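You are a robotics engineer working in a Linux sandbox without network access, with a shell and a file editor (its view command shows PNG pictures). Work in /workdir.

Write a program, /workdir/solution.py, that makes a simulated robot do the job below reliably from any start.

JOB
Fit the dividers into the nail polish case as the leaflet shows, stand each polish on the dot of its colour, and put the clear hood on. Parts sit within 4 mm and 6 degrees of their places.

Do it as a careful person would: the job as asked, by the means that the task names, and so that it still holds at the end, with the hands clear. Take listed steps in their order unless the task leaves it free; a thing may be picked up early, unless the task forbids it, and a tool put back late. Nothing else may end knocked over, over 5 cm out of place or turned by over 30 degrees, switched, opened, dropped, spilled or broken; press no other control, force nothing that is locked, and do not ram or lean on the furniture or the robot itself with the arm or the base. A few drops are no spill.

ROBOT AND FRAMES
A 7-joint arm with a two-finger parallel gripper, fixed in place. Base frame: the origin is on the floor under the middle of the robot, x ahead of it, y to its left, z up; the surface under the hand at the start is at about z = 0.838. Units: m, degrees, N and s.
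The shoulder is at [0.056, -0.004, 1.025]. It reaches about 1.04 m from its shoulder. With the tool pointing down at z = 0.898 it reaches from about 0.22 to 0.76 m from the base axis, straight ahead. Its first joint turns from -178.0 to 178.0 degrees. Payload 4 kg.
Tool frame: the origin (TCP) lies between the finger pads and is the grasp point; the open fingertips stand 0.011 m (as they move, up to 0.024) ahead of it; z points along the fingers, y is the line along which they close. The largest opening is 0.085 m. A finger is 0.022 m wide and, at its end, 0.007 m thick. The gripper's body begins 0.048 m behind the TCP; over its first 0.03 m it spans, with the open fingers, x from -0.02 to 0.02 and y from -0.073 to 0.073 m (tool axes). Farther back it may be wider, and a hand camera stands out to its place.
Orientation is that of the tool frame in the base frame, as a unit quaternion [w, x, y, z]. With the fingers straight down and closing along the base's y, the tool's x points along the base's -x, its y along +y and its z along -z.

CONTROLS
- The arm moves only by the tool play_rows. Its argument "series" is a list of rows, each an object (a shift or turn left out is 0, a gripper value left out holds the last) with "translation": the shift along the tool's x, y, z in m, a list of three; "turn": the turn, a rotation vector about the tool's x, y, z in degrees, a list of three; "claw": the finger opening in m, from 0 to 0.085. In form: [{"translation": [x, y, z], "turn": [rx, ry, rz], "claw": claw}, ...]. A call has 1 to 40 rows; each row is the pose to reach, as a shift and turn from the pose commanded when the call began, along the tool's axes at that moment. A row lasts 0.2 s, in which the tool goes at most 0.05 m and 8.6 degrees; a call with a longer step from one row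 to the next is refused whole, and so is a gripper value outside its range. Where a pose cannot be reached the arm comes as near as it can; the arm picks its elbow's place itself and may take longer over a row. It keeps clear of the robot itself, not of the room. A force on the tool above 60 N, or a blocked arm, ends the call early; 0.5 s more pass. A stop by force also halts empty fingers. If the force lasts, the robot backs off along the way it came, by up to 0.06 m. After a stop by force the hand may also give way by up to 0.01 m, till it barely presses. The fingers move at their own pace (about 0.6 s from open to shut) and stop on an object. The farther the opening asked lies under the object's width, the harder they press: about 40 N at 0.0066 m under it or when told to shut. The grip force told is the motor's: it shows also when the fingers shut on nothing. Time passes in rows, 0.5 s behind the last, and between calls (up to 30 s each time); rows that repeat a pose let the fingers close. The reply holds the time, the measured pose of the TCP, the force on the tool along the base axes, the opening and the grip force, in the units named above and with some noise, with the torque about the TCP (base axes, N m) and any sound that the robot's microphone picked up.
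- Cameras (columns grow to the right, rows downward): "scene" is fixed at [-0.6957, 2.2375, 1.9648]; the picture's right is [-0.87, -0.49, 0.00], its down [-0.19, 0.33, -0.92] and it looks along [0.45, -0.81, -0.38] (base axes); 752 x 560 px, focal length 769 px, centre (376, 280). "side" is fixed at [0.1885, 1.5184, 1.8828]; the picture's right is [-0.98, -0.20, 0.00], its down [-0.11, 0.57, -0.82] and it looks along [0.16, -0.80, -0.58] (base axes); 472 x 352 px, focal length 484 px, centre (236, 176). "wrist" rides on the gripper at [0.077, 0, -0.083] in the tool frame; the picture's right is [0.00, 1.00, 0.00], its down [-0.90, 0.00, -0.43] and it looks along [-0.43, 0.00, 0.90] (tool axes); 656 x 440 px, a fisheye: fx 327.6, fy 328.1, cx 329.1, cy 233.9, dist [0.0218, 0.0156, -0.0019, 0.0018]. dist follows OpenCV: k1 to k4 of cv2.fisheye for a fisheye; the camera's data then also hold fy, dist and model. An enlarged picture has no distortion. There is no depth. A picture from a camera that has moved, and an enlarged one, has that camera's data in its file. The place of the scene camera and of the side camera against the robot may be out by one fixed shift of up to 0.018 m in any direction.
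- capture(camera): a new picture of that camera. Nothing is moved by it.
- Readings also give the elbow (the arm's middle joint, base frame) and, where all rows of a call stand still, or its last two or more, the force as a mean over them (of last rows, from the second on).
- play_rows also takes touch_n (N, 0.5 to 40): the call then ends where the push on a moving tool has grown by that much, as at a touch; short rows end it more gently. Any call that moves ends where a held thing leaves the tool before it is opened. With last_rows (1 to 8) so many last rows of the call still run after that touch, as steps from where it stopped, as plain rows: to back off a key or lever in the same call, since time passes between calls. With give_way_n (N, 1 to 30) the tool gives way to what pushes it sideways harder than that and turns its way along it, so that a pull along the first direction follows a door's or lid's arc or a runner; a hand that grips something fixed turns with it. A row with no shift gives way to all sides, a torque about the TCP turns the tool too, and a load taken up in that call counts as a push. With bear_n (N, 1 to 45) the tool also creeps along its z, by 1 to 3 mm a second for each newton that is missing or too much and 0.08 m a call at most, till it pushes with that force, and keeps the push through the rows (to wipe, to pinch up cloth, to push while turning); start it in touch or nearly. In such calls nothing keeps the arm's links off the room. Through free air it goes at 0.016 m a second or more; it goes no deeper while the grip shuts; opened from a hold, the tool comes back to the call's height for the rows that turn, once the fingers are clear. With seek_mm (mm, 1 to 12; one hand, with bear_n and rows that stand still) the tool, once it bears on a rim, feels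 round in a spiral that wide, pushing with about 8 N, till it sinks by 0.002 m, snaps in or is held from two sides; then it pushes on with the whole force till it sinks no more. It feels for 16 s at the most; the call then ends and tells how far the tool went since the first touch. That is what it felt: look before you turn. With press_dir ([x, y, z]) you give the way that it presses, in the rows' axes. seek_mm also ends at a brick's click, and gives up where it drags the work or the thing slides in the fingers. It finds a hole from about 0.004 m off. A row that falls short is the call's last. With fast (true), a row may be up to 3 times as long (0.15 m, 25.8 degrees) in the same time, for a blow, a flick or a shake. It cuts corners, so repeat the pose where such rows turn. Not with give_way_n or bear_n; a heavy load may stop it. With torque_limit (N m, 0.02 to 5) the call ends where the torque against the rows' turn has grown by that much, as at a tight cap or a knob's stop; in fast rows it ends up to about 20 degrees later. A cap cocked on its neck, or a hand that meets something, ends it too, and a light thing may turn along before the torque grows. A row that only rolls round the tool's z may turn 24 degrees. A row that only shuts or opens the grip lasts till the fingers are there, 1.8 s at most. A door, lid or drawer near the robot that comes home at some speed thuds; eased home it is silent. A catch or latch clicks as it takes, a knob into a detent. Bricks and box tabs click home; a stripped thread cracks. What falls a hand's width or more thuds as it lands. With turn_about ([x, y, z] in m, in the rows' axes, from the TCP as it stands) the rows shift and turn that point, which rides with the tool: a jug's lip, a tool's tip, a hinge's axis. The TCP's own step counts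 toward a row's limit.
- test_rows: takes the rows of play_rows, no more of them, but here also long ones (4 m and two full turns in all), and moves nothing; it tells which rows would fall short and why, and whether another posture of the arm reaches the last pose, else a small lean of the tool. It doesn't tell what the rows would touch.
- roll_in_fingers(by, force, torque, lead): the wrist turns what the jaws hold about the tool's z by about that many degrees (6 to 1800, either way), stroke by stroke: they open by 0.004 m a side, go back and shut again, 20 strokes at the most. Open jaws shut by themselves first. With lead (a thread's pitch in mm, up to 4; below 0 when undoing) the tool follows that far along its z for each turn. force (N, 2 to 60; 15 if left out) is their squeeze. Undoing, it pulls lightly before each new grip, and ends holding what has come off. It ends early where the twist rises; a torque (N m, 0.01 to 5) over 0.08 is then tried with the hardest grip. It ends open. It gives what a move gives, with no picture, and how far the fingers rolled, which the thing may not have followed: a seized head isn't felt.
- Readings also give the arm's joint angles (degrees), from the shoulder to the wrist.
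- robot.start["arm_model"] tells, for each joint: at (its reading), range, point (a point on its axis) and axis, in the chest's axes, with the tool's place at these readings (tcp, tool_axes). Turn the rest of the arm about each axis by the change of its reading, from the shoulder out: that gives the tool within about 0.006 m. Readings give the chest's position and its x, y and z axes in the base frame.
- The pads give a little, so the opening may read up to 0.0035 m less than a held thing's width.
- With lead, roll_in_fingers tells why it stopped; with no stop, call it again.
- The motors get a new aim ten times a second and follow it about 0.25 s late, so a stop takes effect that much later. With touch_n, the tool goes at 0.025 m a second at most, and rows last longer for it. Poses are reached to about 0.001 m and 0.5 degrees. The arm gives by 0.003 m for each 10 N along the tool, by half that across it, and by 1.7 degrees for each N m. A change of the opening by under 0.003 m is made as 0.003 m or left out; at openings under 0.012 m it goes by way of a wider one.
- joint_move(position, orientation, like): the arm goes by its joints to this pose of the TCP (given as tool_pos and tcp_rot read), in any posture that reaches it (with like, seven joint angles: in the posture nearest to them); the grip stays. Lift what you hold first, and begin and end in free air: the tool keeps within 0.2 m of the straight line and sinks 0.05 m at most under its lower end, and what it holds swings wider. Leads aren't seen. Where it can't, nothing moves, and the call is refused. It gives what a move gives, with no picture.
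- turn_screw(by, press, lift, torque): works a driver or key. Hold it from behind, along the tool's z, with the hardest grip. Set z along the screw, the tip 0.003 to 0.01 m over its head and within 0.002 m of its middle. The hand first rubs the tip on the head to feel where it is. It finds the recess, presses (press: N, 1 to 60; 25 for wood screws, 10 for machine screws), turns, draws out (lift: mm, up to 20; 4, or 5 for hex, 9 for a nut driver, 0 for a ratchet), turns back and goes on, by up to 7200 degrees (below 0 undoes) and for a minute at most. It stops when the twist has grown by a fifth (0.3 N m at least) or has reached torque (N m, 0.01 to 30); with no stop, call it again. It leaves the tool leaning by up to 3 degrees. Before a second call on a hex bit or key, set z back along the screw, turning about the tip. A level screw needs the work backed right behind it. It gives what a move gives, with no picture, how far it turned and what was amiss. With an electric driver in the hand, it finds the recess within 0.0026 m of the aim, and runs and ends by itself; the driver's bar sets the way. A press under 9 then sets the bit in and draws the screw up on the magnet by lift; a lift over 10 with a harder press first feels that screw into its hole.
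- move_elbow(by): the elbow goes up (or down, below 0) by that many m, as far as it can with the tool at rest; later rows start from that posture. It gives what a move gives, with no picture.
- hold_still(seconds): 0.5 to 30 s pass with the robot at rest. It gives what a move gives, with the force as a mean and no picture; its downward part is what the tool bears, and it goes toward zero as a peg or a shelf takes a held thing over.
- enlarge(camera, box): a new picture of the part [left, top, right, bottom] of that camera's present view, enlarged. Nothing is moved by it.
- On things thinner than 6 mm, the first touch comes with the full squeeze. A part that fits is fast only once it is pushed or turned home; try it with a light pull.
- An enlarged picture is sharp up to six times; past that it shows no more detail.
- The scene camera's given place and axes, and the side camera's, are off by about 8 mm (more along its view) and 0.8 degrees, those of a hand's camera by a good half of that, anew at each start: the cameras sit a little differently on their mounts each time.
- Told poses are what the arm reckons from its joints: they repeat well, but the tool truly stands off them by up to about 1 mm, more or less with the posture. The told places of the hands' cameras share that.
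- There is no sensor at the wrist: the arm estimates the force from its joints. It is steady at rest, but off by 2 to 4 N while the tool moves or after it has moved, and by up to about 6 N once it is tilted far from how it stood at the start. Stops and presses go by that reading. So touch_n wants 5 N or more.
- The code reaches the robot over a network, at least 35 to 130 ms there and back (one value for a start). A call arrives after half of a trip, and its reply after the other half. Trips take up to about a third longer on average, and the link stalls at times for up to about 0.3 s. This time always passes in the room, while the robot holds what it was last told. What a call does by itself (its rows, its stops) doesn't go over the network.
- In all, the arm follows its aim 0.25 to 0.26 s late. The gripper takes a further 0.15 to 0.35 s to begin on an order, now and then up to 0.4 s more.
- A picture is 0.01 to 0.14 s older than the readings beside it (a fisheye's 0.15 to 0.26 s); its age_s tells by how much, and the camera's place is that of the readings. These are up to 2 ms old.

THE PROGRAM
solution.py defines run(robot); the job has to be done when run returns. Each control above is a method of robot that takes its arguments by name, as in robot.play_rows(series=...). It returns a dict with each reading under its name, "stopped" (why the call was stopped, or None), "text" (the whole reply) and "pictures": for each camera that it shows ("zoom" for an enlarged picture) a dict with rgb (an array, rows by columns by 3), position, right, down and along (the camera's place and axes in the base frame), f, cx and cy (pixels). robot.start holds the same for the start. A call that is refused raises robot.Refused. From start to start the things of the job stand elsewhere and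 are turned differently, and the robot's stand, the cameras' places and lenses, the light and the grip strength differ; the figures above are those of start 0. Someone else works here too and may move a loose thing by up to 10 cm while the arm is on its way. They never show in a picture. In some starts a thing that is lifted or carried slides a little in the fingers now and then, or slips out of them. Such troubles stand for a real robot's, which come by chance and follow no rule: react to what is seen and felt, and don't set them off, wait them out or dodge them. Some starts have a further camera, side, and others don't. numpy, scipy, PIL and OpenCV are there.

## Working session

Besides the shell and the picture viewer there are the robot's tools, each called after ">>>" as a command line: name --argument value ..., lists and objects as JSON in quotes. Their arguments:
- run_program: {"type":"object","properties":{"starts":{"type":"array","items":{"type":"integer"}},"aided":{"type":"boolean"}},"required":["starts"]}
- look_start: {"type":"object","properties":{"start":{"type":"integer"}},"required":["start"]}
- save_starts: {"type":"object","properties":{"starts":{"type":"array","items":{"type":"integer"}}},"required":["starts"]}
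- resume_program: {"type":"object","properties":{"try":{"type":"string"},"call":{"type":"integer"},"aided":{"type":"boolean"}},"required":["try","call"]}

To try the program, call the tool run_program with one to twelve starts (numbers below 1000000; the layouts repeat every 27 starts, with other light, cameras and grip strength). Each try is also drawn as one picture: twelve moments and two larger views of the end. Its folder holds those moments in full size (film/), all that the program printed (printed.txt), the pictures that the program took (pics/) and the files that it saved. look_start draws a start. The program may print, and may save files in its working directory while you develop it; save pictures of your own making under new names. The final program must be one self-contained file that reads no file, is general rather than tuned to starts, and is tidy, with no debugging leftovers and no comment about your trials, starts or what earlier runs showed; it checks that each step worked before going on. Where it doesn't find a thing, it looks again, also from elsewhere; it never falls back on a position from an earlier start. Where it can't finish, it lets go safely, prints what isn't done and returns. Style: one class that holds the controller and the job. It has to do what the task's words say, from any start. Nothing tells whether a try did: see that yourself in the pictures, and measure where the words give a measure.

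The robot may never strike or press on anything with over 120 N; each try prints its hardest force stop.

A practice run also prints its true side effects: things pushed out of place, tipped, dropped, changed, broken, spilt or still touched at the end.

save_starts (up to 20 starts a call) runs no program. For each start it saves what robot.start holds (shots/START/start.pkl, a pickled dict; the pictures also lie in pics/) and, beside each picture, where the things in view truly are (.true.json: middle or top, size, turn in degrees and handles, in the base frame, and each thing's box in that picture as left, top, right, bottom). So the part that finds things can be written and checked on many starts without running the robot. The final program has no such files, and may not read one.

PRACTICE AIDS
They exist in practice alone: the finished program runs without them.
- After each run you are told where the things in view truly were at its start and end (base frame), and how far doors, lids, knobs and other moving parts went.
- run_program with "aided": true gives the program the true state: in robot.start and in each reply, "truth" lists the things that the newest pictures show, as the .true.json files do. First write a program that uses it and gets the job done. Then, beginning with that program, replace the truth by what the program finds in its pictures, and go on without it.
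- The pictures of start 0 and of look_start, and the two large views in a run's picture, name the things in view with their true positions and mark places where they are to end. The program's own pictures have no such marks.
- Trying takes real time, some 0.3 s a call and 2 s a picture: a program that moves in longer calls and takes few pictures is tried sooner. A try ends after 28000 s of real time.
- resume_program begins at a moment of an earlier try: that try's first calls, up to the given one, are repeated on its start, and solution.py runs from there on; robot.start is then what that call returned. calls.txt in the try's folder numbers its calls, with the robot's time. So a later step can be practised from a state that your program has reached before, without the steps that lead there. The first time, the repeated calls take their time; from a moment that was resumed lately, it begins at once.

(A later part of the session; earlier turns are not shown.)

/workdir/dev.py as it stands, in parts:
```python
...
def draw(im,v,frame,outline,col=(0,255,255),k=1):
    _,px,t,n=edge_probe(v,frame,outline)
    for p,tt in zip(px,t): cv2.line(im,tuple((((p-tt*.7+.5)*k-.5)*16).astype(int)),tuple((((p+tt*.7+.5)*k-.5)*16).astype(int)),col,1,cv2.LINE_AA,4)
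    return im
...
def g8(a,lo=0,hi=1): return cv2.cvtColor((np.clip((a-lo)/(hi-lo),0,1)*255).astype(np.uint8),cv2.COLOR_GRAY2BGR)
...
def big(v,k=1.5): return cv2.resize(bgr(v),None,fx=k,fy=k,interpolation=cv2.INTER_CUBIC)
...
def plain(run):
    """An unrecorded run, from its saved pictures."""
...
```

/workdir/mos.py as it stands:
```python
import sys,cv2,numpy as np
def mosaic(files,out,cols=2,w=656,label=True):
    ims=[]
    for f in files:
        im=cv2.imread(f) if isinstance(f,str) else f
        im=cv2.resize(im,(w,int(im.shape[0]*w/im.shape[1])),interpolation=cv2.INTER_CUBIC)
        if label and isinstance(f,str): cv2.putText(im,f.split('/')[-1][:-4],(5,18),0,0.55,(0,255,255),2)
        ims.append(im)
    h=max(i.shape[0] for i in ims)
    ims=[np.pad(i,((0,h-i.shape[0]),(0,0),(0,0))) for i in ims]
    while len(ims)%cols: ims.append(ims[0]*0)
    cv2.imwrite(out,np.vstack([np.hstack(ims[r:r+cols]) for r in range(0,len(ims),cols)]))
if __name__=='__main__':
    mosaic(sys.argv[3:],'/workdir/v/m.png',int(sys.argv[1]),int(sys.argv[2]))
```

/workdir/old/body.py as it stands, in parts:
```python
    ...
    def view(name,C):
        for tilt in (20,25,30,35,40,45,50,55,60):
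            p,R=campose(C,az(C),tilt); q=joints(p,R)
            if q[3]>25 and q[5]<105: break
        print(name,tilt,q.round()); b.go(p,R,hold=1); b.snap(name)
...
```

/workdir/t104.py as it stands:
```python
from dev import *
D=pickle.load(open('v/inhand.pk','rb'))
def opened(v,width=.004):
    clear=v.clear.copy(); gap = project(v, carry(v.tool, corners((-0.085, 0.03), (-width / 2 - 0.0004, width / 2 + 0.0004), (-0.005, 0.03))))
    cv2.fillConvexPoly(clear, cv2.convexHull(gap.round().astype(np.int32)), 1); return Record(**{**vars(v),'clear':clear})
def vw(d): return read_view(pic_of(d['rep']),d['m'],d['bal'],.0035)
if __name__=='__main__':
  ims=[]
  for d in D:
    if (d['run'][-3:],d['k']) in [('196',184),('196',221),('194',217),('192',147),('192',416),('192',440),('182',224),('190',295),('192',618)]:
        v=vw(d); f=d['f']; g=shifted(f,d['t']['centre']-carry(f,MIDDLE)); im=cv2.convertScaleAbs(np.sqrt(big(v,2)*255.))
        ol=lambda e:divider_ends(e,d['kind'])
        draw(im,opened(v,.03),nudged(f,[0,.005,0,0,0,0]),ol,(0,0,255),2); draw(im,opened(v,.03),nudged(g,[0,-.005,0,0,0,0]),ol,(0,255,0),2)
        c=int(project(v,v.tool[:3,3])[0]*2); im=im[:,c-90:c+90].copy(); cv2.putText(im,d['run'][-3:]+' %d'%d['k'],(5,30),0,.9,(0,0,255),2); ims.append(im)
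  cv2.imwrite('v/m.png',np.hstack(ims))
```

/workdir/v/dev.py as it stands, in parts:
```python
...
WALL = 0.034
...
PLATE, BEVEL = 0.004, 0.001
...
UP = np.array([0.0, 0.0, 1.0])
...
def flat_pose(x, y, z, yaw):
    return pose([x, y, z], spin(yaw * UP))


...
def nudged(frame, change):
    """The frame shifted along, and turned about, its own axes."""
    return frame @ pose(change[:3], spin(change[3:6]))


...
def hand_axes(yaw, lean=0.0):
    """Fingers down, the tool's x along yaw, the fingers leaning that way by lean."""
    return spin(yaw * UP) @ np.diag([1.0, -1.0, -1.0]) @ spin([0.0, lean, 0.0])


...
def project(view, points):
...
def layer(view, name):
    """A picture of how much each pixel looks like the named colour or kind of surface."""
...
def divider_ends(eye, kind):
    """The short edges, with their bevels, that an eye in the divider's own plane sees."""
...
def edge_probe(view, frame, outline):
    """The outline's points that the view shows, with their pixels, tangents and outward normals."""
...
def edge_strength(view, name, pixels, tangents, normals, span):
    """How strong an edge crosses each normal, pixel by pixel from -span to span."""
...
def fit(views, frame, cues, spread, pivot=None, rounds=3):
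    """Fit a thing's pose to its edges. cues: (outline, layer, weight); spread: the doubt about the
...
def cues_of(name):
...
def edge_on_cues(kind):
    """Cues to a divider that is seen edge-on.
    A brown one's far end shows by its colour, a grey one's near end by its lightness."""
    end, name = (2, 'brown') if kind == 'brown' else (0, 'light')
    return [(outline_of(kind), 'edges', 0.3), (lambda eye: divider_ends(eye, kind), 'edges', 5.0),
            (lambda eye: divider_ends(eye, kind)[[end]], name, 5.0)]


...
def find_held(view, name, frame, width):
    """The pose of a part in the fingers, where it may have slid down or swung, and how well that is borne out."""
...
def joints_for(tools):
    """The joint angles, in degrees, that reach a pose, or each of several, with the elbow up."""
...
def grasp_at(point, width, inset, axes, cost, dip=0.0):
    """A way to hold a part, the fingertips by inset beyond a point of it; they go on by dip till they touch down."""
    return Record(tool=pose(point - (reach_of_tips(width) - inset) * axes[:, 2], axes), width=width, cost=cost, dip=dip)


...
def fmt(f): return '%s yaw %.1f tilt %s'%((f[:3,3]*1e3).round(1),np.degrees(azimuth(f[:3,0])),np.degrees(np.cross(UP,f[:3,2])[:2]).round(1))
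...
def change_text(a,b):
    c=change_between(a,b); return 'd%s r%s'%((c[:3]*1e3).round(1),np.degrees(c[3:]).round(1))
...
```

>>> run_program --starts '[226,227,228,229,230,231,232,233]'

```text
start 226: the program ran to its end; ended at 699 s after 375 calls; force stops 0; side effects: none; picture: runs/039_start226/film.png
truly, at the start (base frame, m): nail polish case middle [0.459, 0.389, 0.861], turned -45.0 degrees; long grey divider middle [0.564, 0.276, 0.863], turned 32.0 degrees; short brown divider middle [0.604, 0.211, 0.863], turned 32.0 degrees; long grey divider middle [0.584, 0.244, 0.863], turned 32.0 degrees; short brown divider middle [0.624, 0.179, 0.863], turned 32.0 degrees; blue nail polish middle [0.316, 0.637, 0.882], turned -54.0 degrees; yellow nail polish middle [0.215, 0.545, 0.882], turned -134.0 degrees; pink nail polish middle [0.226, 0.719, 0.882], turned -16.0 degrees; teal nail polish middle [0.391, 0.554, 0.882], turned 77.0 degrees; red nail polish middle [0.351, 0.439, 0.882], turned 75.0 degrees; white nail polish middle [0.277, 0.526, 0.882], turned 102.0 degrees; purple nail polish middle [0.262, 0.6, 0.882], turned 18.0 degrees; orange nail polish middle [0.371, 0.492, 0.882], turned -45.0 degrees; green nail polish middle [0.322, 0.559, 0.882], turned 142.0 degrees; clear hood middle [0.677, 0.094, 0.898], turned -58.0 degrees; divider board middle [0.636, 0.16, 0.848], turned -58.0 degrees
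truly, at the end (base frame, m): nail polish case middle [0.46, 0.389, 0.861], turned -45.0 degrees; long grey divider middle [0.474, 0.403, 0.867], turned -45.0 degrees; short brown divider middle [0.477, 0.373, 0.867], turned 45.0 degrees; long grey divider middle [0.446, 0.375, 0.867], turned -45.0 degrees; short brown divider middle [0.444, 0.406, 0.867], turned 45.0 degrees; blue nail polish middle [0.488, 0.417, 0.886], turned -114.0 degrees; yellow nail polish middle [0.465, 0.328, 0.886], turned -164.0 degrees; pink nail polish middle [0.425, 0.42, 0.886], turned -136.0 degrees; teal nail polish middle [0.521, 0.385, 0.886], turned 3.0 degrees; red nail polish middle [0.399, 0.394, 0.886], turned 58.0 degrees; white nail polish middle [0.458, 0.389, 0.886], turned 71.0 degrees; purple nail polish middle [0.456, 0.449, 0.886], turned -72.0 degrees; orange nail polish middle [0.432, 0.362, 0.886], turned -60.0 degrees; green nail polish middle [0.492, 0.357, 0.886], turned 95.0 degrees; clear hood middle [0.46, 0.389, 0.902], turned -45.0 degrees; straightener jaw middle [0.651, 0.48, 0.886], turned to 8.0 degrees (shut 0.0, open 8.0)
truly, parts that move: wax warmer dial turns from 0 (shut) to 180 (open) degrees: 0 at the start, 0 to 0 on the way, 0 at the end; straightener jaw turns from 0 (shut) to 8 (open) degrees: 8 at the start, 8 to 8 on the way, 8 at the end; steamer nozzle turns from 0 (shut) to 30 (open) degrees: -0 at the start, -0 to -0 on the way, -0 at the end; make-up mirror head turns from 0 (shut) to 25 (open) degrees: 0 at the start, 0 to 0 on the way, 0 at the end; facial steamer power button slides from 0 (shut) to 2 (open) mm: -0 at the start, -0 to -0 on the way, -0 at the end
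Trouble: the views of the case disagree
The case is assembled.

start 227: the program ran to its end; ended at 662 s after 356 calls; force stops 0; side effects: none; picture: runs/039_start227/film.png
truly, at the start (base frame, m): nail polish case middle [0.389, 0.46, 0.861], turned -45.0 degrees; long grey divider middle [0.478, 0.329, 0.863], turned 51.0 degrees; short brown divider middle [0.537, 0.281, 0.863], turned 51.0 degrees; long grey divider middle [0.507, 0.305, 0.863], turned 51.0 degrees; short brown divider middle [0.566, 0.257, 0.863], turned 51.0 degrees; blue nail polish middle [0.003, 0.647, 0.852], turned 132.0 degrees; yellow nail polish middle [0.242, 0.525, 0.882], turned 40.0 degrees; pink nail polish middle [0.149, 0.596, 0.882], turned -141.0 degrees; teal nail polish middle [0.116, 0.652, 0.882], turned -57.0 degrees; red nail polish middle [0.255, 0.586, 0.882], turned -129.0 degrees; white nail polish middle [0.281, 0.641, 0.882], turned -115.0 degrees; purple nail polish middle [0.257, 0.696, 0.882], turned 131.0 degrees; orange nail polish middle [0.33, 0.576, 0.882], turned -135.0 degrees; green nail polish middle [0.151, 0.728, 0.882], turned 165.0 degrees; clear hood middle [0.643, 0.193, 0.898], turned -39.0 degrees
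truly, at the end (base frame, m): nail polish case middle [0.389, 0.46, 0.861], turned -45.0 degrees; long grey divider middle [0.403, 0.474, 0.867], turned 135.0 degrees; short brown divider middle [0.406, 0.444, 0.867], turned 45.0 degrees; long grey divider middle [0.375, 0.446, 0.867], turned 135.0 degrees; short brown divider middle [0.372, 0.476, 0.867], turned 45.0 degrees; blue nail polish middle [0.419, 0.488, 0.886], turned -69.0 degrees; yellow nail polish middle [0.392, 0.399, 0.886], turned 9.0 degrees; pink nail polish middle [0.356, 0.493, 0.886], turned -171.0 degrees; teal nail polish middle [0.45, 0.456, 0.886], turned -89.0 degrees; red nail polish middle [0.328, 0.465, 0.886], turned -159.0 degrees; white nail polish middle [0.389, 0.461, 0.886], turned -177.0 degrees; purple nail polish middle [0.384, 0.521, 0.886], turned 105.0 degrees; orange nail polish middle [0.36, 0.433, 0.886], turned 164.0 degrees; green nail polish middle [0.422, 0.429, 0.886], turned 135.0 degrees; clear hood middle [0.39, 0.46, 0.902], turned -45.0 degrees; straightener jaw middle [0.581, 0.551, 0.886], turned to 8.0 degrees (shut 0.0, open 8.0)
truly, parts that move: wax warmer dial turns from 0 (shut) to 180 (open) degrees: 0 at the start, 0 to 0 on the way, 0 at the end; straightener jaw turns from 0 (shut) to 8 (open) degrees: 8 at the start, 8 to 8 on the way, 8 at the end; steamer nozzle turns from 0 (shut) to 30 (open) degrees: -0 at the start, -0 to -0 on the way, -0 at the end; make-up mirror head turns from 0 (shut) to 25 (open) degrees: 0 at the start, 0 to 0 on the way, 0 at the end; nail drawer slides from 0 (shut) to 360 (open) mm: 0 at the start, 0 to 0 on the way, 0 at the end
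The case is assembled.

start 228: the program ran to its end; ended at 688 s after 354 calls; force stops 0; side effects: none; picture: runs/039_start228/film.png
truly, at the start (base frame, m): nail polish case middle [0.524, -0.012, 0.861], turned -91.0 degrees; long grey divider middle [0.61, -0.182, 0.863], turned 4.0 degrees; short brown divider middle [0.616, -0.257, 0.863], turned 4.0 degrees; long grey divider middle [0.613, -0.22, 0.863], turned 4.0 degrees; short brown divider middle [0.619, -0.295, 0.863], turned 4.0 degrees; blue nail polish middle [0.629, 0.184, 0.882], turned -161.0 degrees; yellow nail polish middle [0.491, 0.388, 0.882], turned -118.0 degrees; pink nail polish middle [0.636, 0.262, 0.882], turned 38.0 degrees; teal nail polish middle [0.536, 0.289, 0.882], turned 9.0 degrees; red nail polish middle [0.562, 0.153, 0.882], turned 30.0 degrees; white nail polish middle [0.564, 0.345, 0.882], turned -120.0 degrees; purple nail polish middle [0.559, 0.209, 0.882], turned 99.0 degrees; orange nail polish middle [0.398, 0.209, 0.852], turned -91.0 degrees; green nail polish middle [0.615, 0.345, 0.882], turned -90.0 degrees; clear hood middle [0.627, -0.395, 0.898], turned -86.0 degrees
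truly, at the end (base frame, m): nail polish case middle [0.524, -0.012, 0.861], turned -91.0 degrees; long grey divider middle [0.544, -0.012, 0.867], turned -91.0 degrees; short brown divider middle [0.524, -0.035, 0.867], turned -1.0 degrees; long grey divider middle [0.504, -0.011, 0.867], turned -91.0 degrees; short brown divider middle [0.525, 0.012, 0.867], turned -1.0 degrees; blue nail polish middle [0.565, -0.012, 0.886], turned -43.0 degrees; yellow nail polish middle [0.484, -0.056, 0.886], turned 136.0 degrees; pink nail polish middle [0.525, 0.034, 0.886], turned -82.0 degrees; teal nail polish middle [0.565, -0.057, 0.886], turned -21.0 degrees; red nail polish middle [0.486, 0.035, 0.886], turned 14.0 degrees; white nail polish middle [0.524, -0.012, 0.886], turned -90.0 degrees; purple nail polish middle [0.566, 0.033, 0.886], turned 67.0 degrees; orange nail polish middle [0.484, -0.01, 0.886], turned -3.0 degrees; green nail polish middle [0.523, -0.057, 0.886], turned -17.0 degrees; clear hood middle [0.524, -0.012, 0.902], turned -91.0 degrees; straightener jaw middle [0.75, -0.071, 0.886], turned to 8.0 degrees (shut 0.0, open 8.0)
truly, parts that move: wax warmer dial turns from 0 (shut) to 180 (open) degrees: 0 at the start, 0 to 0 on the way, 0 at the end; straightener jaw turns from 0 (shut) to 8 (open) degrees: 8 at the start, 8 to 8 on the way, 8 at the end; steamer nozzle turns from 0 (shut) to 30 (open) degrees: -0 at the start, -0 to -0 on the way, -0 at the end; make-up mirror head turns from 0 (shut) to 25 (open) degrees: 0 at the start, 0 to 0 on the way, 0 at the end; nail drawer slides from 0 (shut) to 360 (open) mm: 0 at the start, 0 to 0 on the way, 0 at the end
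The case is assembled.

start 229: the program ran to its end; ended at 955 s after 503 calls; force stops 0; side effects: none; picture: runs/039_start229/film.png
truly, at the start (base frame, m): nail polish case middle [0.492, -0.012, 0.861], turned 6.0 degrees; long grey divider middle [0.549, -0.139, 0.863], turned -5.0 degrees; short brown divider middle [0.542, -0.214, 0.863], turned -5.0 degrees; long grey divider middle [0.545, -0.177, 0.863], turned -5.0 degrees; short brown divider middle [0.539, -0.252, 0.863], turned -5.0 degrees; blue nail polish middle [0.542, 0.208, 0.882], turned 45.0 degrees; yellow nail polish middle [0.486, 0.362, 0.882], turned -21.0 degrees; pink nail polish middle [0.536, 0.116, 0.882], turned 80.0 degrees; teal nail polish middle [0.464, 0.146, 0.882], turned -36.0 degrees; red nail polish middle [0.602, 0.239, 0.882], turned 29.0 degrees; white nail polish middle [0.575, 0.38, 0.882], turned -27.0 degrees; purple nail polish middle [0.54, 0.296, 0.882], turned -86.0 degrees; orange nail polish middle [0.612, 0.17, 0.882], turned -128.0 degrees; green nail polish middle [0.593, 0.33, 0.882], turned -86.0 degrees; clear hood middle [0.53, -0.352, 0.898], turned -95.0 degrees; divider board middle [0.537, -0.274, 0.848], turned -95.0 degrees
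truly, at the end (base frame, m): nail polish case middle [0.486, -0.012, 0.861], turned 7.0 degrees; long grey divider middle [0.483, 0.007, 0.867], turned 7.0 degrees; short brown divider middle [0.59, -0.065, 0.84], turned -99.0 degrees; long grey divider middle [0.489, -0.033, 0.867], turned 8.0 degrees; short brown divider middle [0.539, -0.253, 0.863], turned -5.0 degrees; blue nail polish middle [0.542, 0.208, 0.882], turned 45.0 degrees; yellow nail polish middle [0.486, 0.362, 0.882], turned -21.0 degrees; pink nail polish middle [0.536, 0.116, 0.882], turned 80.0 degrees; teal nail polish middle [0.464, 0.146, 0.882], turned -36.0 degrees; red nail polish middle [0.602, 0.239, 0.882], turned 29.0 degrees; purple nail polish middle [0.54, 0.296, 0.882], turned -86.0 degrees; orange nail polish middle [0.612, 0.17, 0.882], turned -128.0 degrees; green nail polish middle [0.593, 0.33, 0.882], turned -86.0 degrees; clear hood middle [0.53, -0.352, 0.898], turned -95.0 degrees; straightener jaw middle [0.75, -0.071, 0.886], turned to 8.0 degrees (shut 0.0, open 8.0); hair straightener switch middle [0.731, -0.14, 0.846], slid to 0.0 (shut 0.0, open 0.01)
truly, parts that move: wax warmer dial turns from 0 (shut) to 180 (open) degrees: 0 at the start, 0 to 0 on the way, 0 at the end; steamer nozzle turns from 0 (shut) to 30 (open) degrees: -0 at the start, -0 to -0 on the way, -0 at the end; make-up mirror head turns from 0 (shut) to 25 (open) degrees: 0 at the start, 0 to 0 on the way, 0 at the end; straightener jaw turns from 0 (shut) to 8 (open) degrees: 8 at the start, 8 to 8 on the way, 8 at the end; hair straightener switch slides from 0 (shut) to 10 (open) mm: 0 at the start, 0 to 0 on the way, 0 at the end
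Trouble: the grey 1 part slipped out of the fingers
Trouble: the brown 1 part cannot be brought over its place
Trouble: the brown 1 part cannot be brought over its place
Trouble: the brown 1 part cannot be brought over its place
Trouble: the brown 1 part cannot be brought over its place
Trouble: the brown 1 part slipped out of the fingers
Not done: brown 1, brown 2, teal, blue, purple, green, white, pink, yellow, orange, red, hood

start 230: the program ran to its end; ended at 764 s after 413 calls; force stops 0; side effects: none; picture: runs/039_start230/film.png
truly, at the start (base frame, m): nail polish case middle [0.46, 0.341, 0.861], turned -41.0 degrees; long grey divider middle [0.553, 0.263, 0.863], turned 44.0 degrees; short brown divider middle [0.606, 0.208, 0.863], turned 44.0 degrees; long grey divider middle [0.579, 0.236, 0.863], turned 44.0 degrees; short brown divider middle [0.632, 0.181, 0.863], turned 44.0 degrees; blue nail polish middle [0.157, 0.634, 0.882], turned -50.0 degrees; yellow nail polish middle [0.196, 0.588, 0.882], turned -50.0 degrees; pink nail polish middle [0.232, 0.529, 0.882], turned -16.0 degrees; teal nail polish middle [0.306, 0.456, 0.882], turned -74.0 degrees; red nail polish middle [0.319, 0.646, 0.882], turned 177.0 degrees; white nail polish middle [0.294, 0.565, 0.882], turned -23.0 degrees; purple nail polish middle [0.243, 0.616, 0.882], turned 171.0 degrees; orange nail polish middle [0.375, 0.567, 0.882], turned 85.0 degrees; green nail polish middle [0.24, 0.704, 0.882], turned 148.0 degrees; clear hood middle [0.702, 0.109, 0.898], turned -46.0 degrees; divider board middle [0.647, 0.165, 0.848], turned -46.0 degrees
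truly, at the end (base frame, m): nail polish case middle [0.46, 0.341, 0.861], turned -41.0 degrees; long grey divider middle [0.473, 0.357, 0.867], turned -41.0 degrees; short brown divider middle [0.477, 0.326, 0.867], turned 49.0 degrees; long grey divider middle [0.446, 0.327, 0.867], turned -42.0 degrees; short brown divider middle [0.442, 0.357, 0.867], turned 49.0 degrees; blue nail polish middle [0.487, 0.371, 0.886], turned -46.0 degrees; yellow nail polish middle [0.468, 0.281, 0.886], turned -45.0 degrees; pink nail polish middle [0.425, 0.372, 0.886], turned -43.0 degrees; teal nail polish middle [0.522, 0.341, 0.886], turned -55.0 degrees; red nail polish middle [0.4, 0.341, 0.886], turned 151.0 degrees; white nail polish middle [0.459, 0.342, 0.886], turned -50.0 degrees; purple nail polish middle [0.452, 0.402, 0.886], turned 161.0 degrees; orange nail polish middle [0.434, 0.312, 0.886], turned -76.0 degrees; green nail polish middle [0.494, 0.312, 0.886], turned 151.0 degrees; clear hood middle [0.46, 0.342, 0.902], turned -41.0 degrees; straightener jaw middle [0.651, 0.48, 0.886], turned to 8.0 degrees (shut 0.0, open 8.0)
truly, parts that move: wax warmer dial turns from 0 (shut) to 180 (open) degrees: 0 at the start, 0 to 0 on the way, 0 at the end; straightener jaw turns from 0 (shut) to 8 (open) degrees: 8 at the start, 8 to 8 on the way, 8 at the end; steamer nozzle turns from 0 (shut) to 30 (open) degrees: -0 at the start, -0 to -0 on the way, -0 at the end; make-up mirror head turns from 0 (shut) to 25 (open) degrees: 0 at the start, 0 to 0 on the way, 0 at the end
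The case is assembled.

start 231: the program ran to its end; ended at 742 s after 407 calls; force stops 0; side effects: none; picture: runs/039_start231/film.png
truly, at the start (base frame, m): nail polish case middle [0.55, 0.0, 0.861], turned -90.0 degrees; long grey divider middle [0.532, -0.15, 0.863], turned 1.0 degrees; short brown divider middle [0.533, -0.226, 0.863], turned 1.0 degrees; long grey divider middle [0.533, -0.188, 0.863], turned 1.0 degrees; short brown divider middle [0.534, -0.264, 0.863], turned 1.0 degrees; blue nail polish middle [0.404, 0.303, 0.852], turned -91.0 degrees; yellow nail polish middle [0.402, 0.153, 0.852], turned 90.0 degrees; pink nail polish middle [0.566, 0.128, 0.882], turned -110.0 degrees; teal nail polish middle [0.632, 0.138, 0.882], turned 51.0 degrees; red nail polish middle [0.568, 0.193, 0.882], turned -154.0 degrees; white nail polish middle [0.546, 0.272, 0.882], turned 72.0 degrees; purple nail polish middle [0.614, 0.378, 0.882], turned -167.0 degrees; orange nail polish middle [0.54, 0.368, 0.882], turned -92.0 degrees; green nail polish middle [0.626, 0.298, 0.882], turned 173.0 degrees; clear hood middle [0.536, -0.364, 0.898], turned -89.0 degrees; polish board middle [0.555, 0.255, 0.842], turned -90.0 degrees
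truly, at the end (base frame, m): nail polish case middle [0.55, 0.0, 0.861], turned -90.0 degrees; long grey divider middle [0.571, 0.0, 0.867], turned -90.0 degrees; short brown divider middle [0.55, -0.023, 0.867], turned 0.0 degrees; long grey divider middle [0.53, -0.001, 0.867], turned 90.0 degrees; short brown divider middle [0.551, 0.022, 0.867], turned 0.0 degrees; blue nail polish middle [0.59, 0.002, 0.886], turned -48.0 degrees; yellow nail polish middle [0.51, -0.045, 0.886], turned -47.0 degrees; pink nail polish middle [0.55, 0.046, 0.886], turned -96.0 degrees; teal nail polish middle [0.59, -0.045, 0.886], turned -69.0 degrees; red nail polish middle [0.51, 0.047, 0.886], turned -170.0 degrees; white nail polish middle [0.549, 0.001, 0.886], turned 41.0 degrees; purple nail polish middle [0.592, 0.047, 0.886], turned -2.0 degrees; orange nail polish middle [0.51, 0.0, 0.886], turned -47.0 degrees; green nail polish middle [0.55, -0.046, 0.886], turned 82.0 degrees; clear hood middle [0.551, 0.0, 0.902], turned -90.0 degrees; straightener jaw middle [0.75, -0.071, 0.886], turned to 8.0 degrees (shut 0.0, open 8.0)
truly, parts that move: wax warmer dial turns from 0 (shut) to 180 (open) degrees: 0 at the start, 0 to 0 on the way, 0 at the end; straightener jaw turns from 0 (shut) to 8 (open) degrees: 8 at the start, 8 to 8 on the way, 8 at the end; steamer nozzle turns from 0 (shut) to 30 (open) degrees: -0 at the start, -0 to -0 on the way, -0 at the end; make-up mirror head turns from 0 (shut) to 25 (open) degrees: 0 at the start, 0 to 0 on the way, 0 at the end; nail drawer slides from 0 (shut) to 360 (open) mm: 0 at the start, 0 to 0 on the way, 0 at the end
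Trouble: the arm fell short
The case is assembled.

start 232: the program ran to its end; ended at 702 s after 370 calls; force stops 0; side effects: none; picture: runs/039_start232/film.png
truly, at the start (base frame, m): nail polish case middle [0.389, 0.46, 0.861], turned -45.0 degrees; long grey divider middle [0.549, 0.368, 0.863], turned 42.0 degrees; short brown divider middle [0.6, 0.312, 0.863], turned 42.0 degrees; long grey divider middle [0.575, 0.34, 0.863], turned 42.0 degrees; short brown divider middle [0.626, 0.284, 0.863], turned 42.0 degrees; blue nail polish middle [0.074, 0.693, 0.882], turned 122.0 degrees; yellow nail polish middle [0.111, 0.657, 0.882], turned 163.0 degrees; pink nail polish middle [0.218, 0.613, 0.882], turned 140.0 degrees; teal nail polish middle [0.328, 0.602, 0.882], turned -170.0 degrees; red nail polish middle [0.26, 0.585, 0.882], turned 130.0 degrees; white nail polish middle [0.17, 0.636, 0.882], turned 53.0 degrees; purple nail polish middle [0.161, 0.486, 0.852], turned -46.0 degrees; orange nail polish middle [0.254, 0.681, 0.882], turned -140.0 degrees; green nail polish middle [0.16, 0.791, 0.882], turned 146.0 degrees; clear hood middle [0.693, 0.21, 0.898], turned -48.0 degrees
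truly, at the end (base frame, m): nail polish case middle [0.389, 0.46, 0.861], turned -45.0 degrees; long grey divider middle [0.403, 0.475, 0.867], turned 135.0 degrees; short brown divider middle [0.405, 0.444, 0.867], turned 45.0 degrees; long grey divider middle [0.375, 0.446, 0.867], turned 135.0 degrees; short brown divider middle [0.373, 0.477, 0.867], turned 45.0 degrees; blue nail polish middle [0.415, 0.488, 0.886], turned -74.0 degrees; yellow nail polish middle [0.393, 0.399, 0.886], turned 134.0 degrees; pink nail polish middle [0.356, 0.492, 0.886], turned 111.0 degrees; teal nail polish middle [0.449, 0.455, 0.886], turned -155.0 degrees; red nail polish middle [0.328, 0.465, 0.886], turned 100.0 degrees; white nail polish middle [0.389, 0.46, 0.886], turned 23.0 degrees; purple nail polish middle [0.385, 0.521, 0.886], turned -144.0 degrees; orange nail polish middle [0.36, 0.433, 0.886], turned -166.0 degrees; green nail polish middle [0.42, 0.428, 0.886], turned 41.0 degrees; clear hood middle [0.389, 0.461, 0.902], turned -45.0 degrees; straightener jaw middle [0.58, 0.551, 0.886], turned to 8.0 degrees (shut 0.0, open 8.0)
truly, parts that move: straightener jaw turns from 0 (shut) to 8 (open) degrees: 8 at the start, 8 to 8 on the way, 8 at the end; wax warmer dial turns from 0 (shut) to 180 (open) degrees: 0 at the start, 0 to 0 on the way, 0 at the end; steamer nozzle turns from 0 (shut) to 30 (open) degrees: -0 at the start, -0 to -0 on the way, -0 at the end; make-up mirror head turns from 0 (shut) to 25 (open) degrees: 0 at the start, 0 to 0 on the way, 0 at the end; nail drawer slides from 0 (shut) to 360 (open) mm: 0 at the start, 0 to 0 on the way, 0 at the end; facial steamer power button slides from 0 (shut) to 2 (open) mm: -0 at the start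, -0 to -0 on the way, -0 at the end
The case is assembled.

start 233: the program ran to its end; ended at 706 s after 369 calls; force stops 0; side effects: none; picture: runs/039_start233/film.png
truly, at the start (base frame, m): nail polish case middle [0.441, 0.36, 0.861], turned -51.0 degrees; long grey divider middle [0.536, 0.276, 0.863], turned 48.0 degrees; short brown divider middle [0.593, 0.225, 0.863], turned 48.0 degrees; long grey divider middle [0.565, 0.25, 0.863], turned 48.0 degrees; short brown divider middle [0.621, 0.199, 0.863], turned 48.0 degrees; blue nail polish middle [0.163, 0.594, 0.882], turned -167.0 degrees; yellow nail polish middle [0.297, 0.588, 0.882], turned -88.0 degrees; pink nail polish middle [0.236, 0.534, 0.882], turned 164.0 degrees; teal nail polish middle [0.329, 0.431, 0.882], turned 58.0 degrees; red nail polish middle [0.339, 0.536, 0.882], turned -18.0 degrees; white nail polish middle [0.216, 0.691, 0.882], turned 151.0 degrees; purple nail polish middle [0.256, 0.486, 0.882], turned 30.0 degrees; orange nail polish middle [0.377, 0.494, 0.882], turned 80.0 degrees; green nail polish middle [0.331, 0.694, 0.852], turned 129.0 degrees; clear hood middle [0.695, 0.132, 0.898], turned -42.0 degrees; polish board middle [0.261, 0.551, 0.842], turned -53.0 degrees
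truly, at the end (base frame, m): nail polish case middle [0.442, 0.359, 0.861], turned -51.0 degrees; long grey divider middle [0.457, 0.372, 0.867], turned 129.0 degrees; short brown divider middle [0.456, 0.342, 0.867], turned -141.0 degrees; long grey divider middle [0.426, 0.347, 0.867], turned 129.0 degrees; short brown divider middle [0.428, 0.378, 0.867], turned -141.0 degrees; blue nail polish middle [0.472, 0.384, 0.886], turned -68.0 degrees; yellow nail polish middle [0.439, 0.299, 0.886], turned -155.0 degrees; pink nail polish middle [0.412, 0.396, 0.886], turned 157.0 degrees; teal nail polish middle [0.501, 0.348, 0.886], turned -53.0 degrees; red nail polish middle [0.381, 0.37, 0.886], turned -99.0 degrees; white nail polish middle [0.441, 0.359, 0.886], turned 25.0 degrees; purple nail polish middle [0.443, 0.42, 0.886], turned 84.0 degrees; orange nail polish middle [0.41, 0.335, 0.886], turned -2.0 degrees; green nail polish middle [0.469, 0.321, 0.886], turned -172.0 degrees; clear hood middle [0.442, 0.36, 0.902], turned -51.0 degrees; straightener jaw middle [0.651, 0.48, 0.886], turned to 8.0 degrees (shut 0.0, open 8.0)
truly, parts that move: wax warmer dial turns from 0 (shut) to 180 (open) degrees: 0 at the start, 0 to 0 on the way, 0 at the end; straightener jaw turns from 0 (shut) to 8 (open) degrees: 8 at the start, 8 to 8 on the way, 8 at the end; steamer nozzle turns from 0 (shut) to 30 (open) degrees: -0 at the start, -0 to -0 on the way, -0 at the end; make-up mirror head turns from 0 (shut) to 25 (open) degrees: 0 at the start, 0 to 0 on the way, 0 at the end; nail drawer slides from 0 (shut) to 360 (open) mm: 0 at the start, 0 to 0 on the way, 0 at the end; facial steamer power button slides from 0 (shut) to 2 (open) mm: -0 at the start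, -0 to -0 on the way, -0 at the end
The case is assembled.
```

```bash
cd /workdir; cat pj.py; OMP_NUM_THREADS=1 python3 pj.py 039_start229 150 270 | cut -c1-110
```

```text
# python3 pj.py run [lo hi] : list pictures of an unrecorded run; python3 pj.py run show n n n
import sys,glob,json,cv2,numpy as np
from mos import mosaic
run=sys.argv[1]
if len(sys.argv)>2 and sys.argv[2]=='show':
    ims=[]
    for n in sys.argv[3:]:
        p=glob.glob(f'runs/{run}/pics/{int(n):03d}_[zw]*.png')[0]; im=cv2.imread(p); cv2.putText(im,n,(10,40),0,1.3,(0,0,255),3); ims.append(im)
    mosaic(ims,'v/m.png',4 if len(ims)>6 else 3,420)
else:
    lo,hi=(int(a) for a in sys.argv[2:4]) if len(sys.argv)>3 else (0,9999)
    for p in sorted(glob.glob(f'runs/{run}/pics/*.json')):
        n=int(p.split('/')[-1][:3] if p.split('/')[-1][3]=='_' else p.split('/')[-1][:4])
        if lo<=n<=hi and 'zoom' in p:
            d=json.load(open(p)); print(n,np.round(d['position'],2).tolist(),end=' | ')
157 [0.47, -0.27, 1.1] | 164 [0.47, -0.27, 1.11] | 169 [0.24, -0.25, 0.93] | 178 [0.55, 0.01, 1.06] | 179 [0.5
```

```bash
cd /workdir && python3 pj.py 039_start229 178 330 | sed 's/, /,/g'
```

```text
178 [0.55,0.01,1.06] | 179 [0.55,0.01,1.06] | 185 [0.38,0.1,1.27] | 187 [0.55,0.01,1.06] | 188 [0.55,0.01,1.06] | 197 [0.44,0.05,1.17] | 199 [0.45,-0.09,1.17] | 200 [0.45,-0.09,1.17] | 202 [0.62,-0.18,1.04] | 210 [0.55,-0.03,1.04] | 211 [0.55,-0.03,1.04] | 220 [0.44,0.05,1.17] | 222 [0.45,-0.09,1.17] | 223 [0.45,-0.09,1.17] | 225 [0.62,-0.22,1.04] | 233 [0.52,-0.07,1.04] | 234 [0.52,-0.07,1.04] | 237 [0.59,-0.22,1.05] | 245 [0.62,-0.22,1.04] | 280 [0.37,0.1,1.27] | 282 [0.44,0.05,1.17] | 284 [0.45,-0.09,1.17] | 285 [0.45,-0.09,1.17] | 287 [0.47,0.48,1.27] | 290 [0.49,0.26,1.27] | 292 [0.6,0.38,1.27] | 294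 [0.62,-0.22,1.04] | 302 [0.52,-0.07,1.05] | 303 [0.52,-0.07,1.05] | 305 [0.52,-0.06,1.05] | 306 [0.52,-0.06,1.05] | 312 [0.52,-0.06,1.05] | 313 [0.52,-0.06,1.05] | 319 [0.51,-0.06,1.05] | 320 [0.51,-0.06,1.05] | 327 [0.52,-0.06,1.05] | 328 [0.52,-0.06,1.05] | 
```

```bash
cd /workdir && python3 pj.py 039_start229 show 225 233 234 237 302 312 319 327; cat > t122.py <<'E'
from dev import *
J=plain('039_start229'); v=J.view(223,.085); case,s=fit([v],flat_pose(.486,-.012,.85,np.radians(7.3)),cues_of('case'),[1.5,1.5,.01,.01,.01,1]); print(fmt(case),s)
for n in (233,237,302,305,312,319,327):
    v=J.view(n,.004); print(n,fmt(v.tool),joints_for(v.tool).round())
    f=v.tool@np.linalg.inv(grasp_at((WALL-.008)*UP,PLATE,.014,hand_axes(0,0),0).tool)
    g,s=find_held(v,'brown',f,.004); print('   ',round(s,2),change_text(f,g))
E
OMP_NUM_THREADS=1 python3 t122.py
```

```text
[486.12 -13.08 850.  ] yaw 7.32 tilt [ 0. -0.] 0.852800621594816
233 [506.53   4.63 960.86] yaw -82.54 tilt [0.02 0.09] [  1.  23.   0.  94.   0.  63. -83.]
    0.71 d[-1.9 -0.1  6.1] r[-0. 13. -0.]
237 [ 537.13 -214.44  950.54] yaw -5.01 tilt [ 1.31 12.59] [-27.  26.   0.  93.  -6.  49.  25.]
    0.89 d[-1.9 -0.1 -3.4] r[-0.  -0.4 -0. ]
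302 [507.83   4.84 965.68] yaw -83.03 tilt [0.07 0.19] [  1.  23.   0.  93.   0.  64. -84.]
    0.69 d[ 1.4 -0.1  8. ] r[-0.  11.9 -0. ]
305 [507.65   4.27 957.13] yaw -83.05 tilt [10.11  1.26] [  8.  24.   0.  95.  12.  62. -96.]
    0.81 d[1.4 0.  8.8] r[-0.  10.4 -0. ]
312 [507.06   3.68 957.24] yaw -82.37 tilt [10.1   1.26] [  8.  23.   0.  95.  12.  62. -95.]
    0.72 d[ 1.6 -0.   9. ] r[-0. 10. -0.]
319 [507.24   3.32 958.34] yaw -82.81 tilt [10.48  1.25] [  8.  23.   0.  95.  12.  62. -96.]
    0.78 d[ 1.4 -0.   8.1] r[-0.  11.9 -0. ]
327 [507.41   3.44 957.54] yaw -82.69 tilt [10.69  1.06] [  8.  24.   0.  95.  12.  63. -96.]
    0.8 d[ 3.6 -0.   8.8] r[-0.  13.5 -0. ]
```

View /workdir/v/m.png

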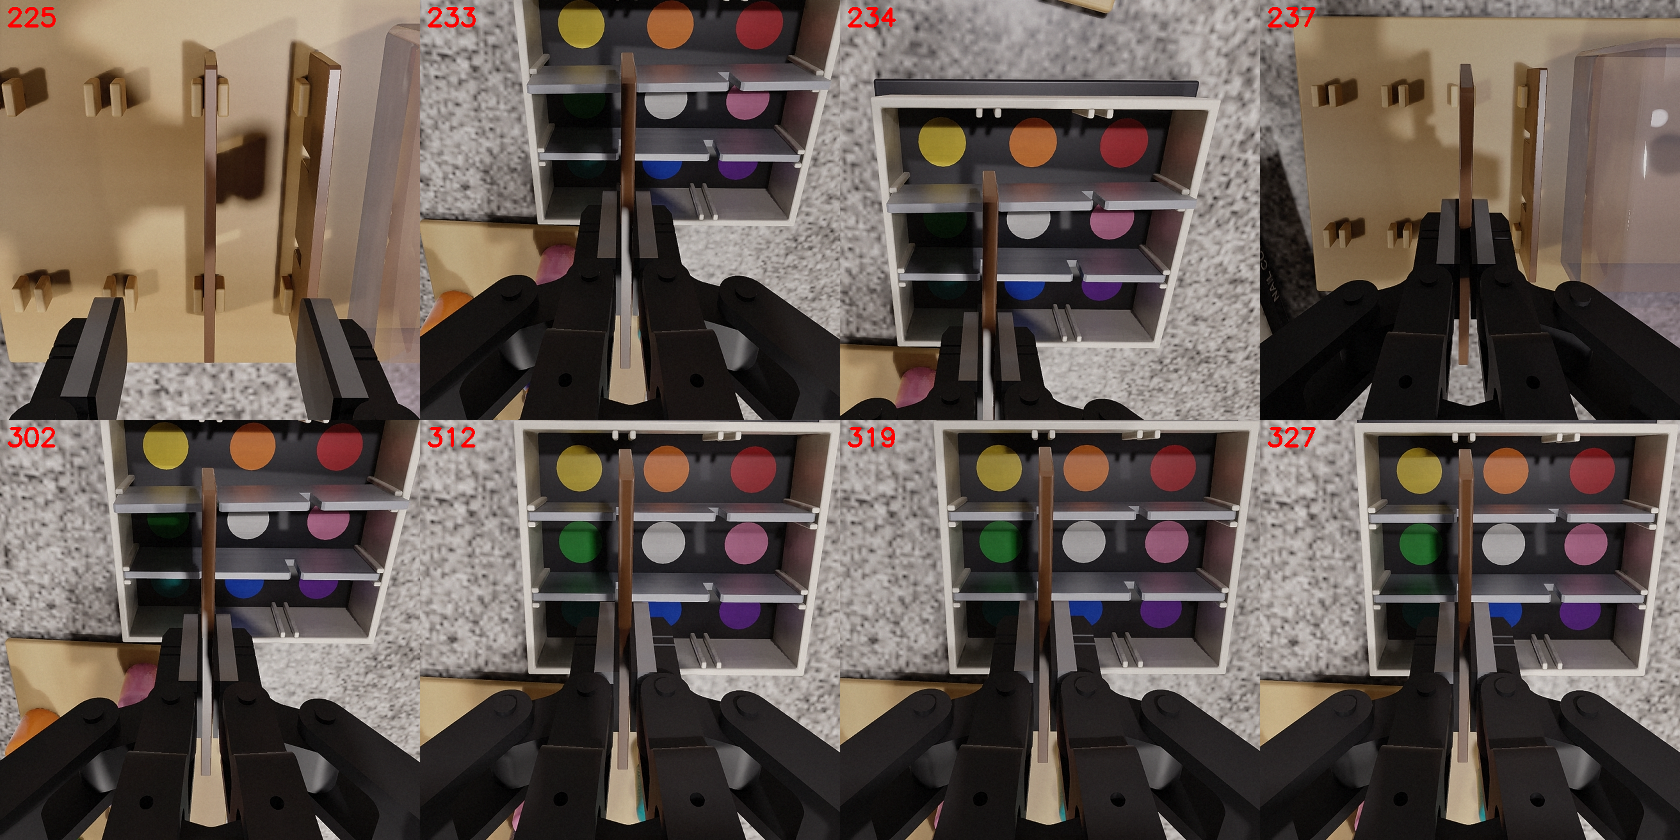

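```bash
cd /workdir && cat > t123.py <<'E'
from dev import *
from t104 import opened
J=plain('039_start229'); ims=[]
for n in (233,237,302,312,327):
    v=J.view(n,.004); o=opened(v)
    f=v.tool@np.linalg.inv(grasp_at((WALL-.008)*UP,PLATE,.014,hand_axes(0,0),0).tool)
    g,s=find_held(v,'brown',f,.004)
    im=cv2.convertScaleAbs(np.sqrt(big(v,2)*255.)); ol=lambda e:divider_ends(e,'brown')
    draw(im,opened(v,.03),nudged(f,[0,.004,0,0,0,0]),ol,(0,255,0),2); draw(im,opened(v,.03),nudged(g,[0,-.004,0,0,0,0]),ol,(0,0,255),2)
    c=int(project(v,v.tool[:3,3])[0]*2); ims.append(im[:,c-90:c+90]); ims.append(cv2.resize(g8(layer(v,'brown')),None,fx=2,fy=2)[:,c-30:c+30])
    if n in(233,312):
      for h in (f,g):
        for outline,name,_ in edge_on_cues('brown')[1:]:
            _,px,t,nn=edge_probe(o,h,outline); s=edge_strength(o,name,px,t,nn,14)
            for p,r in zip(px,s): print(n,name,p[1].round(),*(r*100).round().astype(int))
cv2.imwrite('v/m.png',np.hstack(ims))
E
OMP_NUM_THREADS=1 python3 t123.py
```

```text
233 edges 73.0 2 2 2 9 20 35 36 22 8 1 2 3 5 7 10 13 14 10 5 2 1 2 2 2 1 1 1 2 1
233 edges 110.0 3 3 7 17 15 5 2 2 2 1 1 1 1 2 1 1 0 1 1 1 1 2 2 2 2 2 2 2 2
233 edges 574.0 0 1 2 1 0 0 0 1 1 1 0 1 2 5 10 16 13 7 3 0 1 1 1 1 1 1 1 0 1
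233 edges 118.0 9 30 36 15 3 3 3 3 3 4 10 16 11 4 2 2 1 1 1 1 2 2 1 0 0 1 1 1 1
233 brown 574.0 0 0 0 0 0 0 0 0 0 0 0 0 0 0 0 0 0 0 0 0 0 0 0 0 0 1 0 0 0
233 edges 81.0 2 1 1 1 1 1 1 1 1 2 1 5 14 27 36 29 15 4 1 2 4 6 9 12 14 12 7 3 1
233 edges 76.0 1 1 1 1 2 4 11 22 31 28 16 6 1 2 4 6 9 11 14 12 8 3 2 1 3 3 2 0 1
233 edges 634.0 1 1 0 1 1 1 1 1 5 24 59 94 98 57 18 7 1 1 4 4 4 5 4 4 8 5 6 12 9
233 edges 82.0 2 2 1 2 2 2 1 1 1 2 2 4 13 24 31 26 14 5 1 2 4 7 9 12 14 12 7 3 2
233 brown 634.0 0 0 0 0 0 0 0 0 0 0 0 0 0 11 46 28 0 0 10 8 5 1 0 0 0 5 6 4 0
312 edges 50.0 2 2 2 1 1 1 2 2 3 2 2 1 1 0 2 2 4 7 36 112 116 51 25 6 9 7 5 7 3
312 edges 89.0 1 1 1 1 1 2 3 4 15 22 12 0 3 2 1 1 2 3 6 6 3 1 1 1 1 1 1 2 2
312 edges 572.0 1 0 0 1 0 1 0 1 0 0 0 0 1 1 1 1 1 0 1 1 2 1 1 1 0 0 1 1 1
312 edges 97.0 2 1 0 1 1 1 1 1 1 1 1 1 1 2 3 4 16 22 11 1 3 2 1 1 2 3 6 6 3
312 brown 572.0 0 0 0 0 0 0 0 0 0 0 0 0 0 0 0 0 0 0 0 0 0 0 0 0 0 0 0 0 0
312 edges 44.0 1 1 2 2 2 1 1 1 1 2 3 6 22 81 115 73 33 11 6 7 4 6 4 4 8 11 11 16 13
312 edges 45.0 2 1 2 3 4 5 5 6 4 2 2 3 11 48 95 79 35 17 6 7 6 4 5 6 7 9 17 33 32
312 edges 631.0 0 0 1 1 0 0 0 1 1 1 5 23 55 86 96 72 32 16 9 5 3 2 2 3 4 5 3 3 6
312 edges 52.0 4 4 3 3 3 3 2 2 2 3 4 5 5 6 5 3 2 2 4 16 60 94 66 30 13 6 7 5 4
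312 brown 631.0 0 0 0 0 0 0 0 0 0 0 0 0 0 0 0 0 26 35 6 0 0 0 0 0 0 0 0 0 0
```

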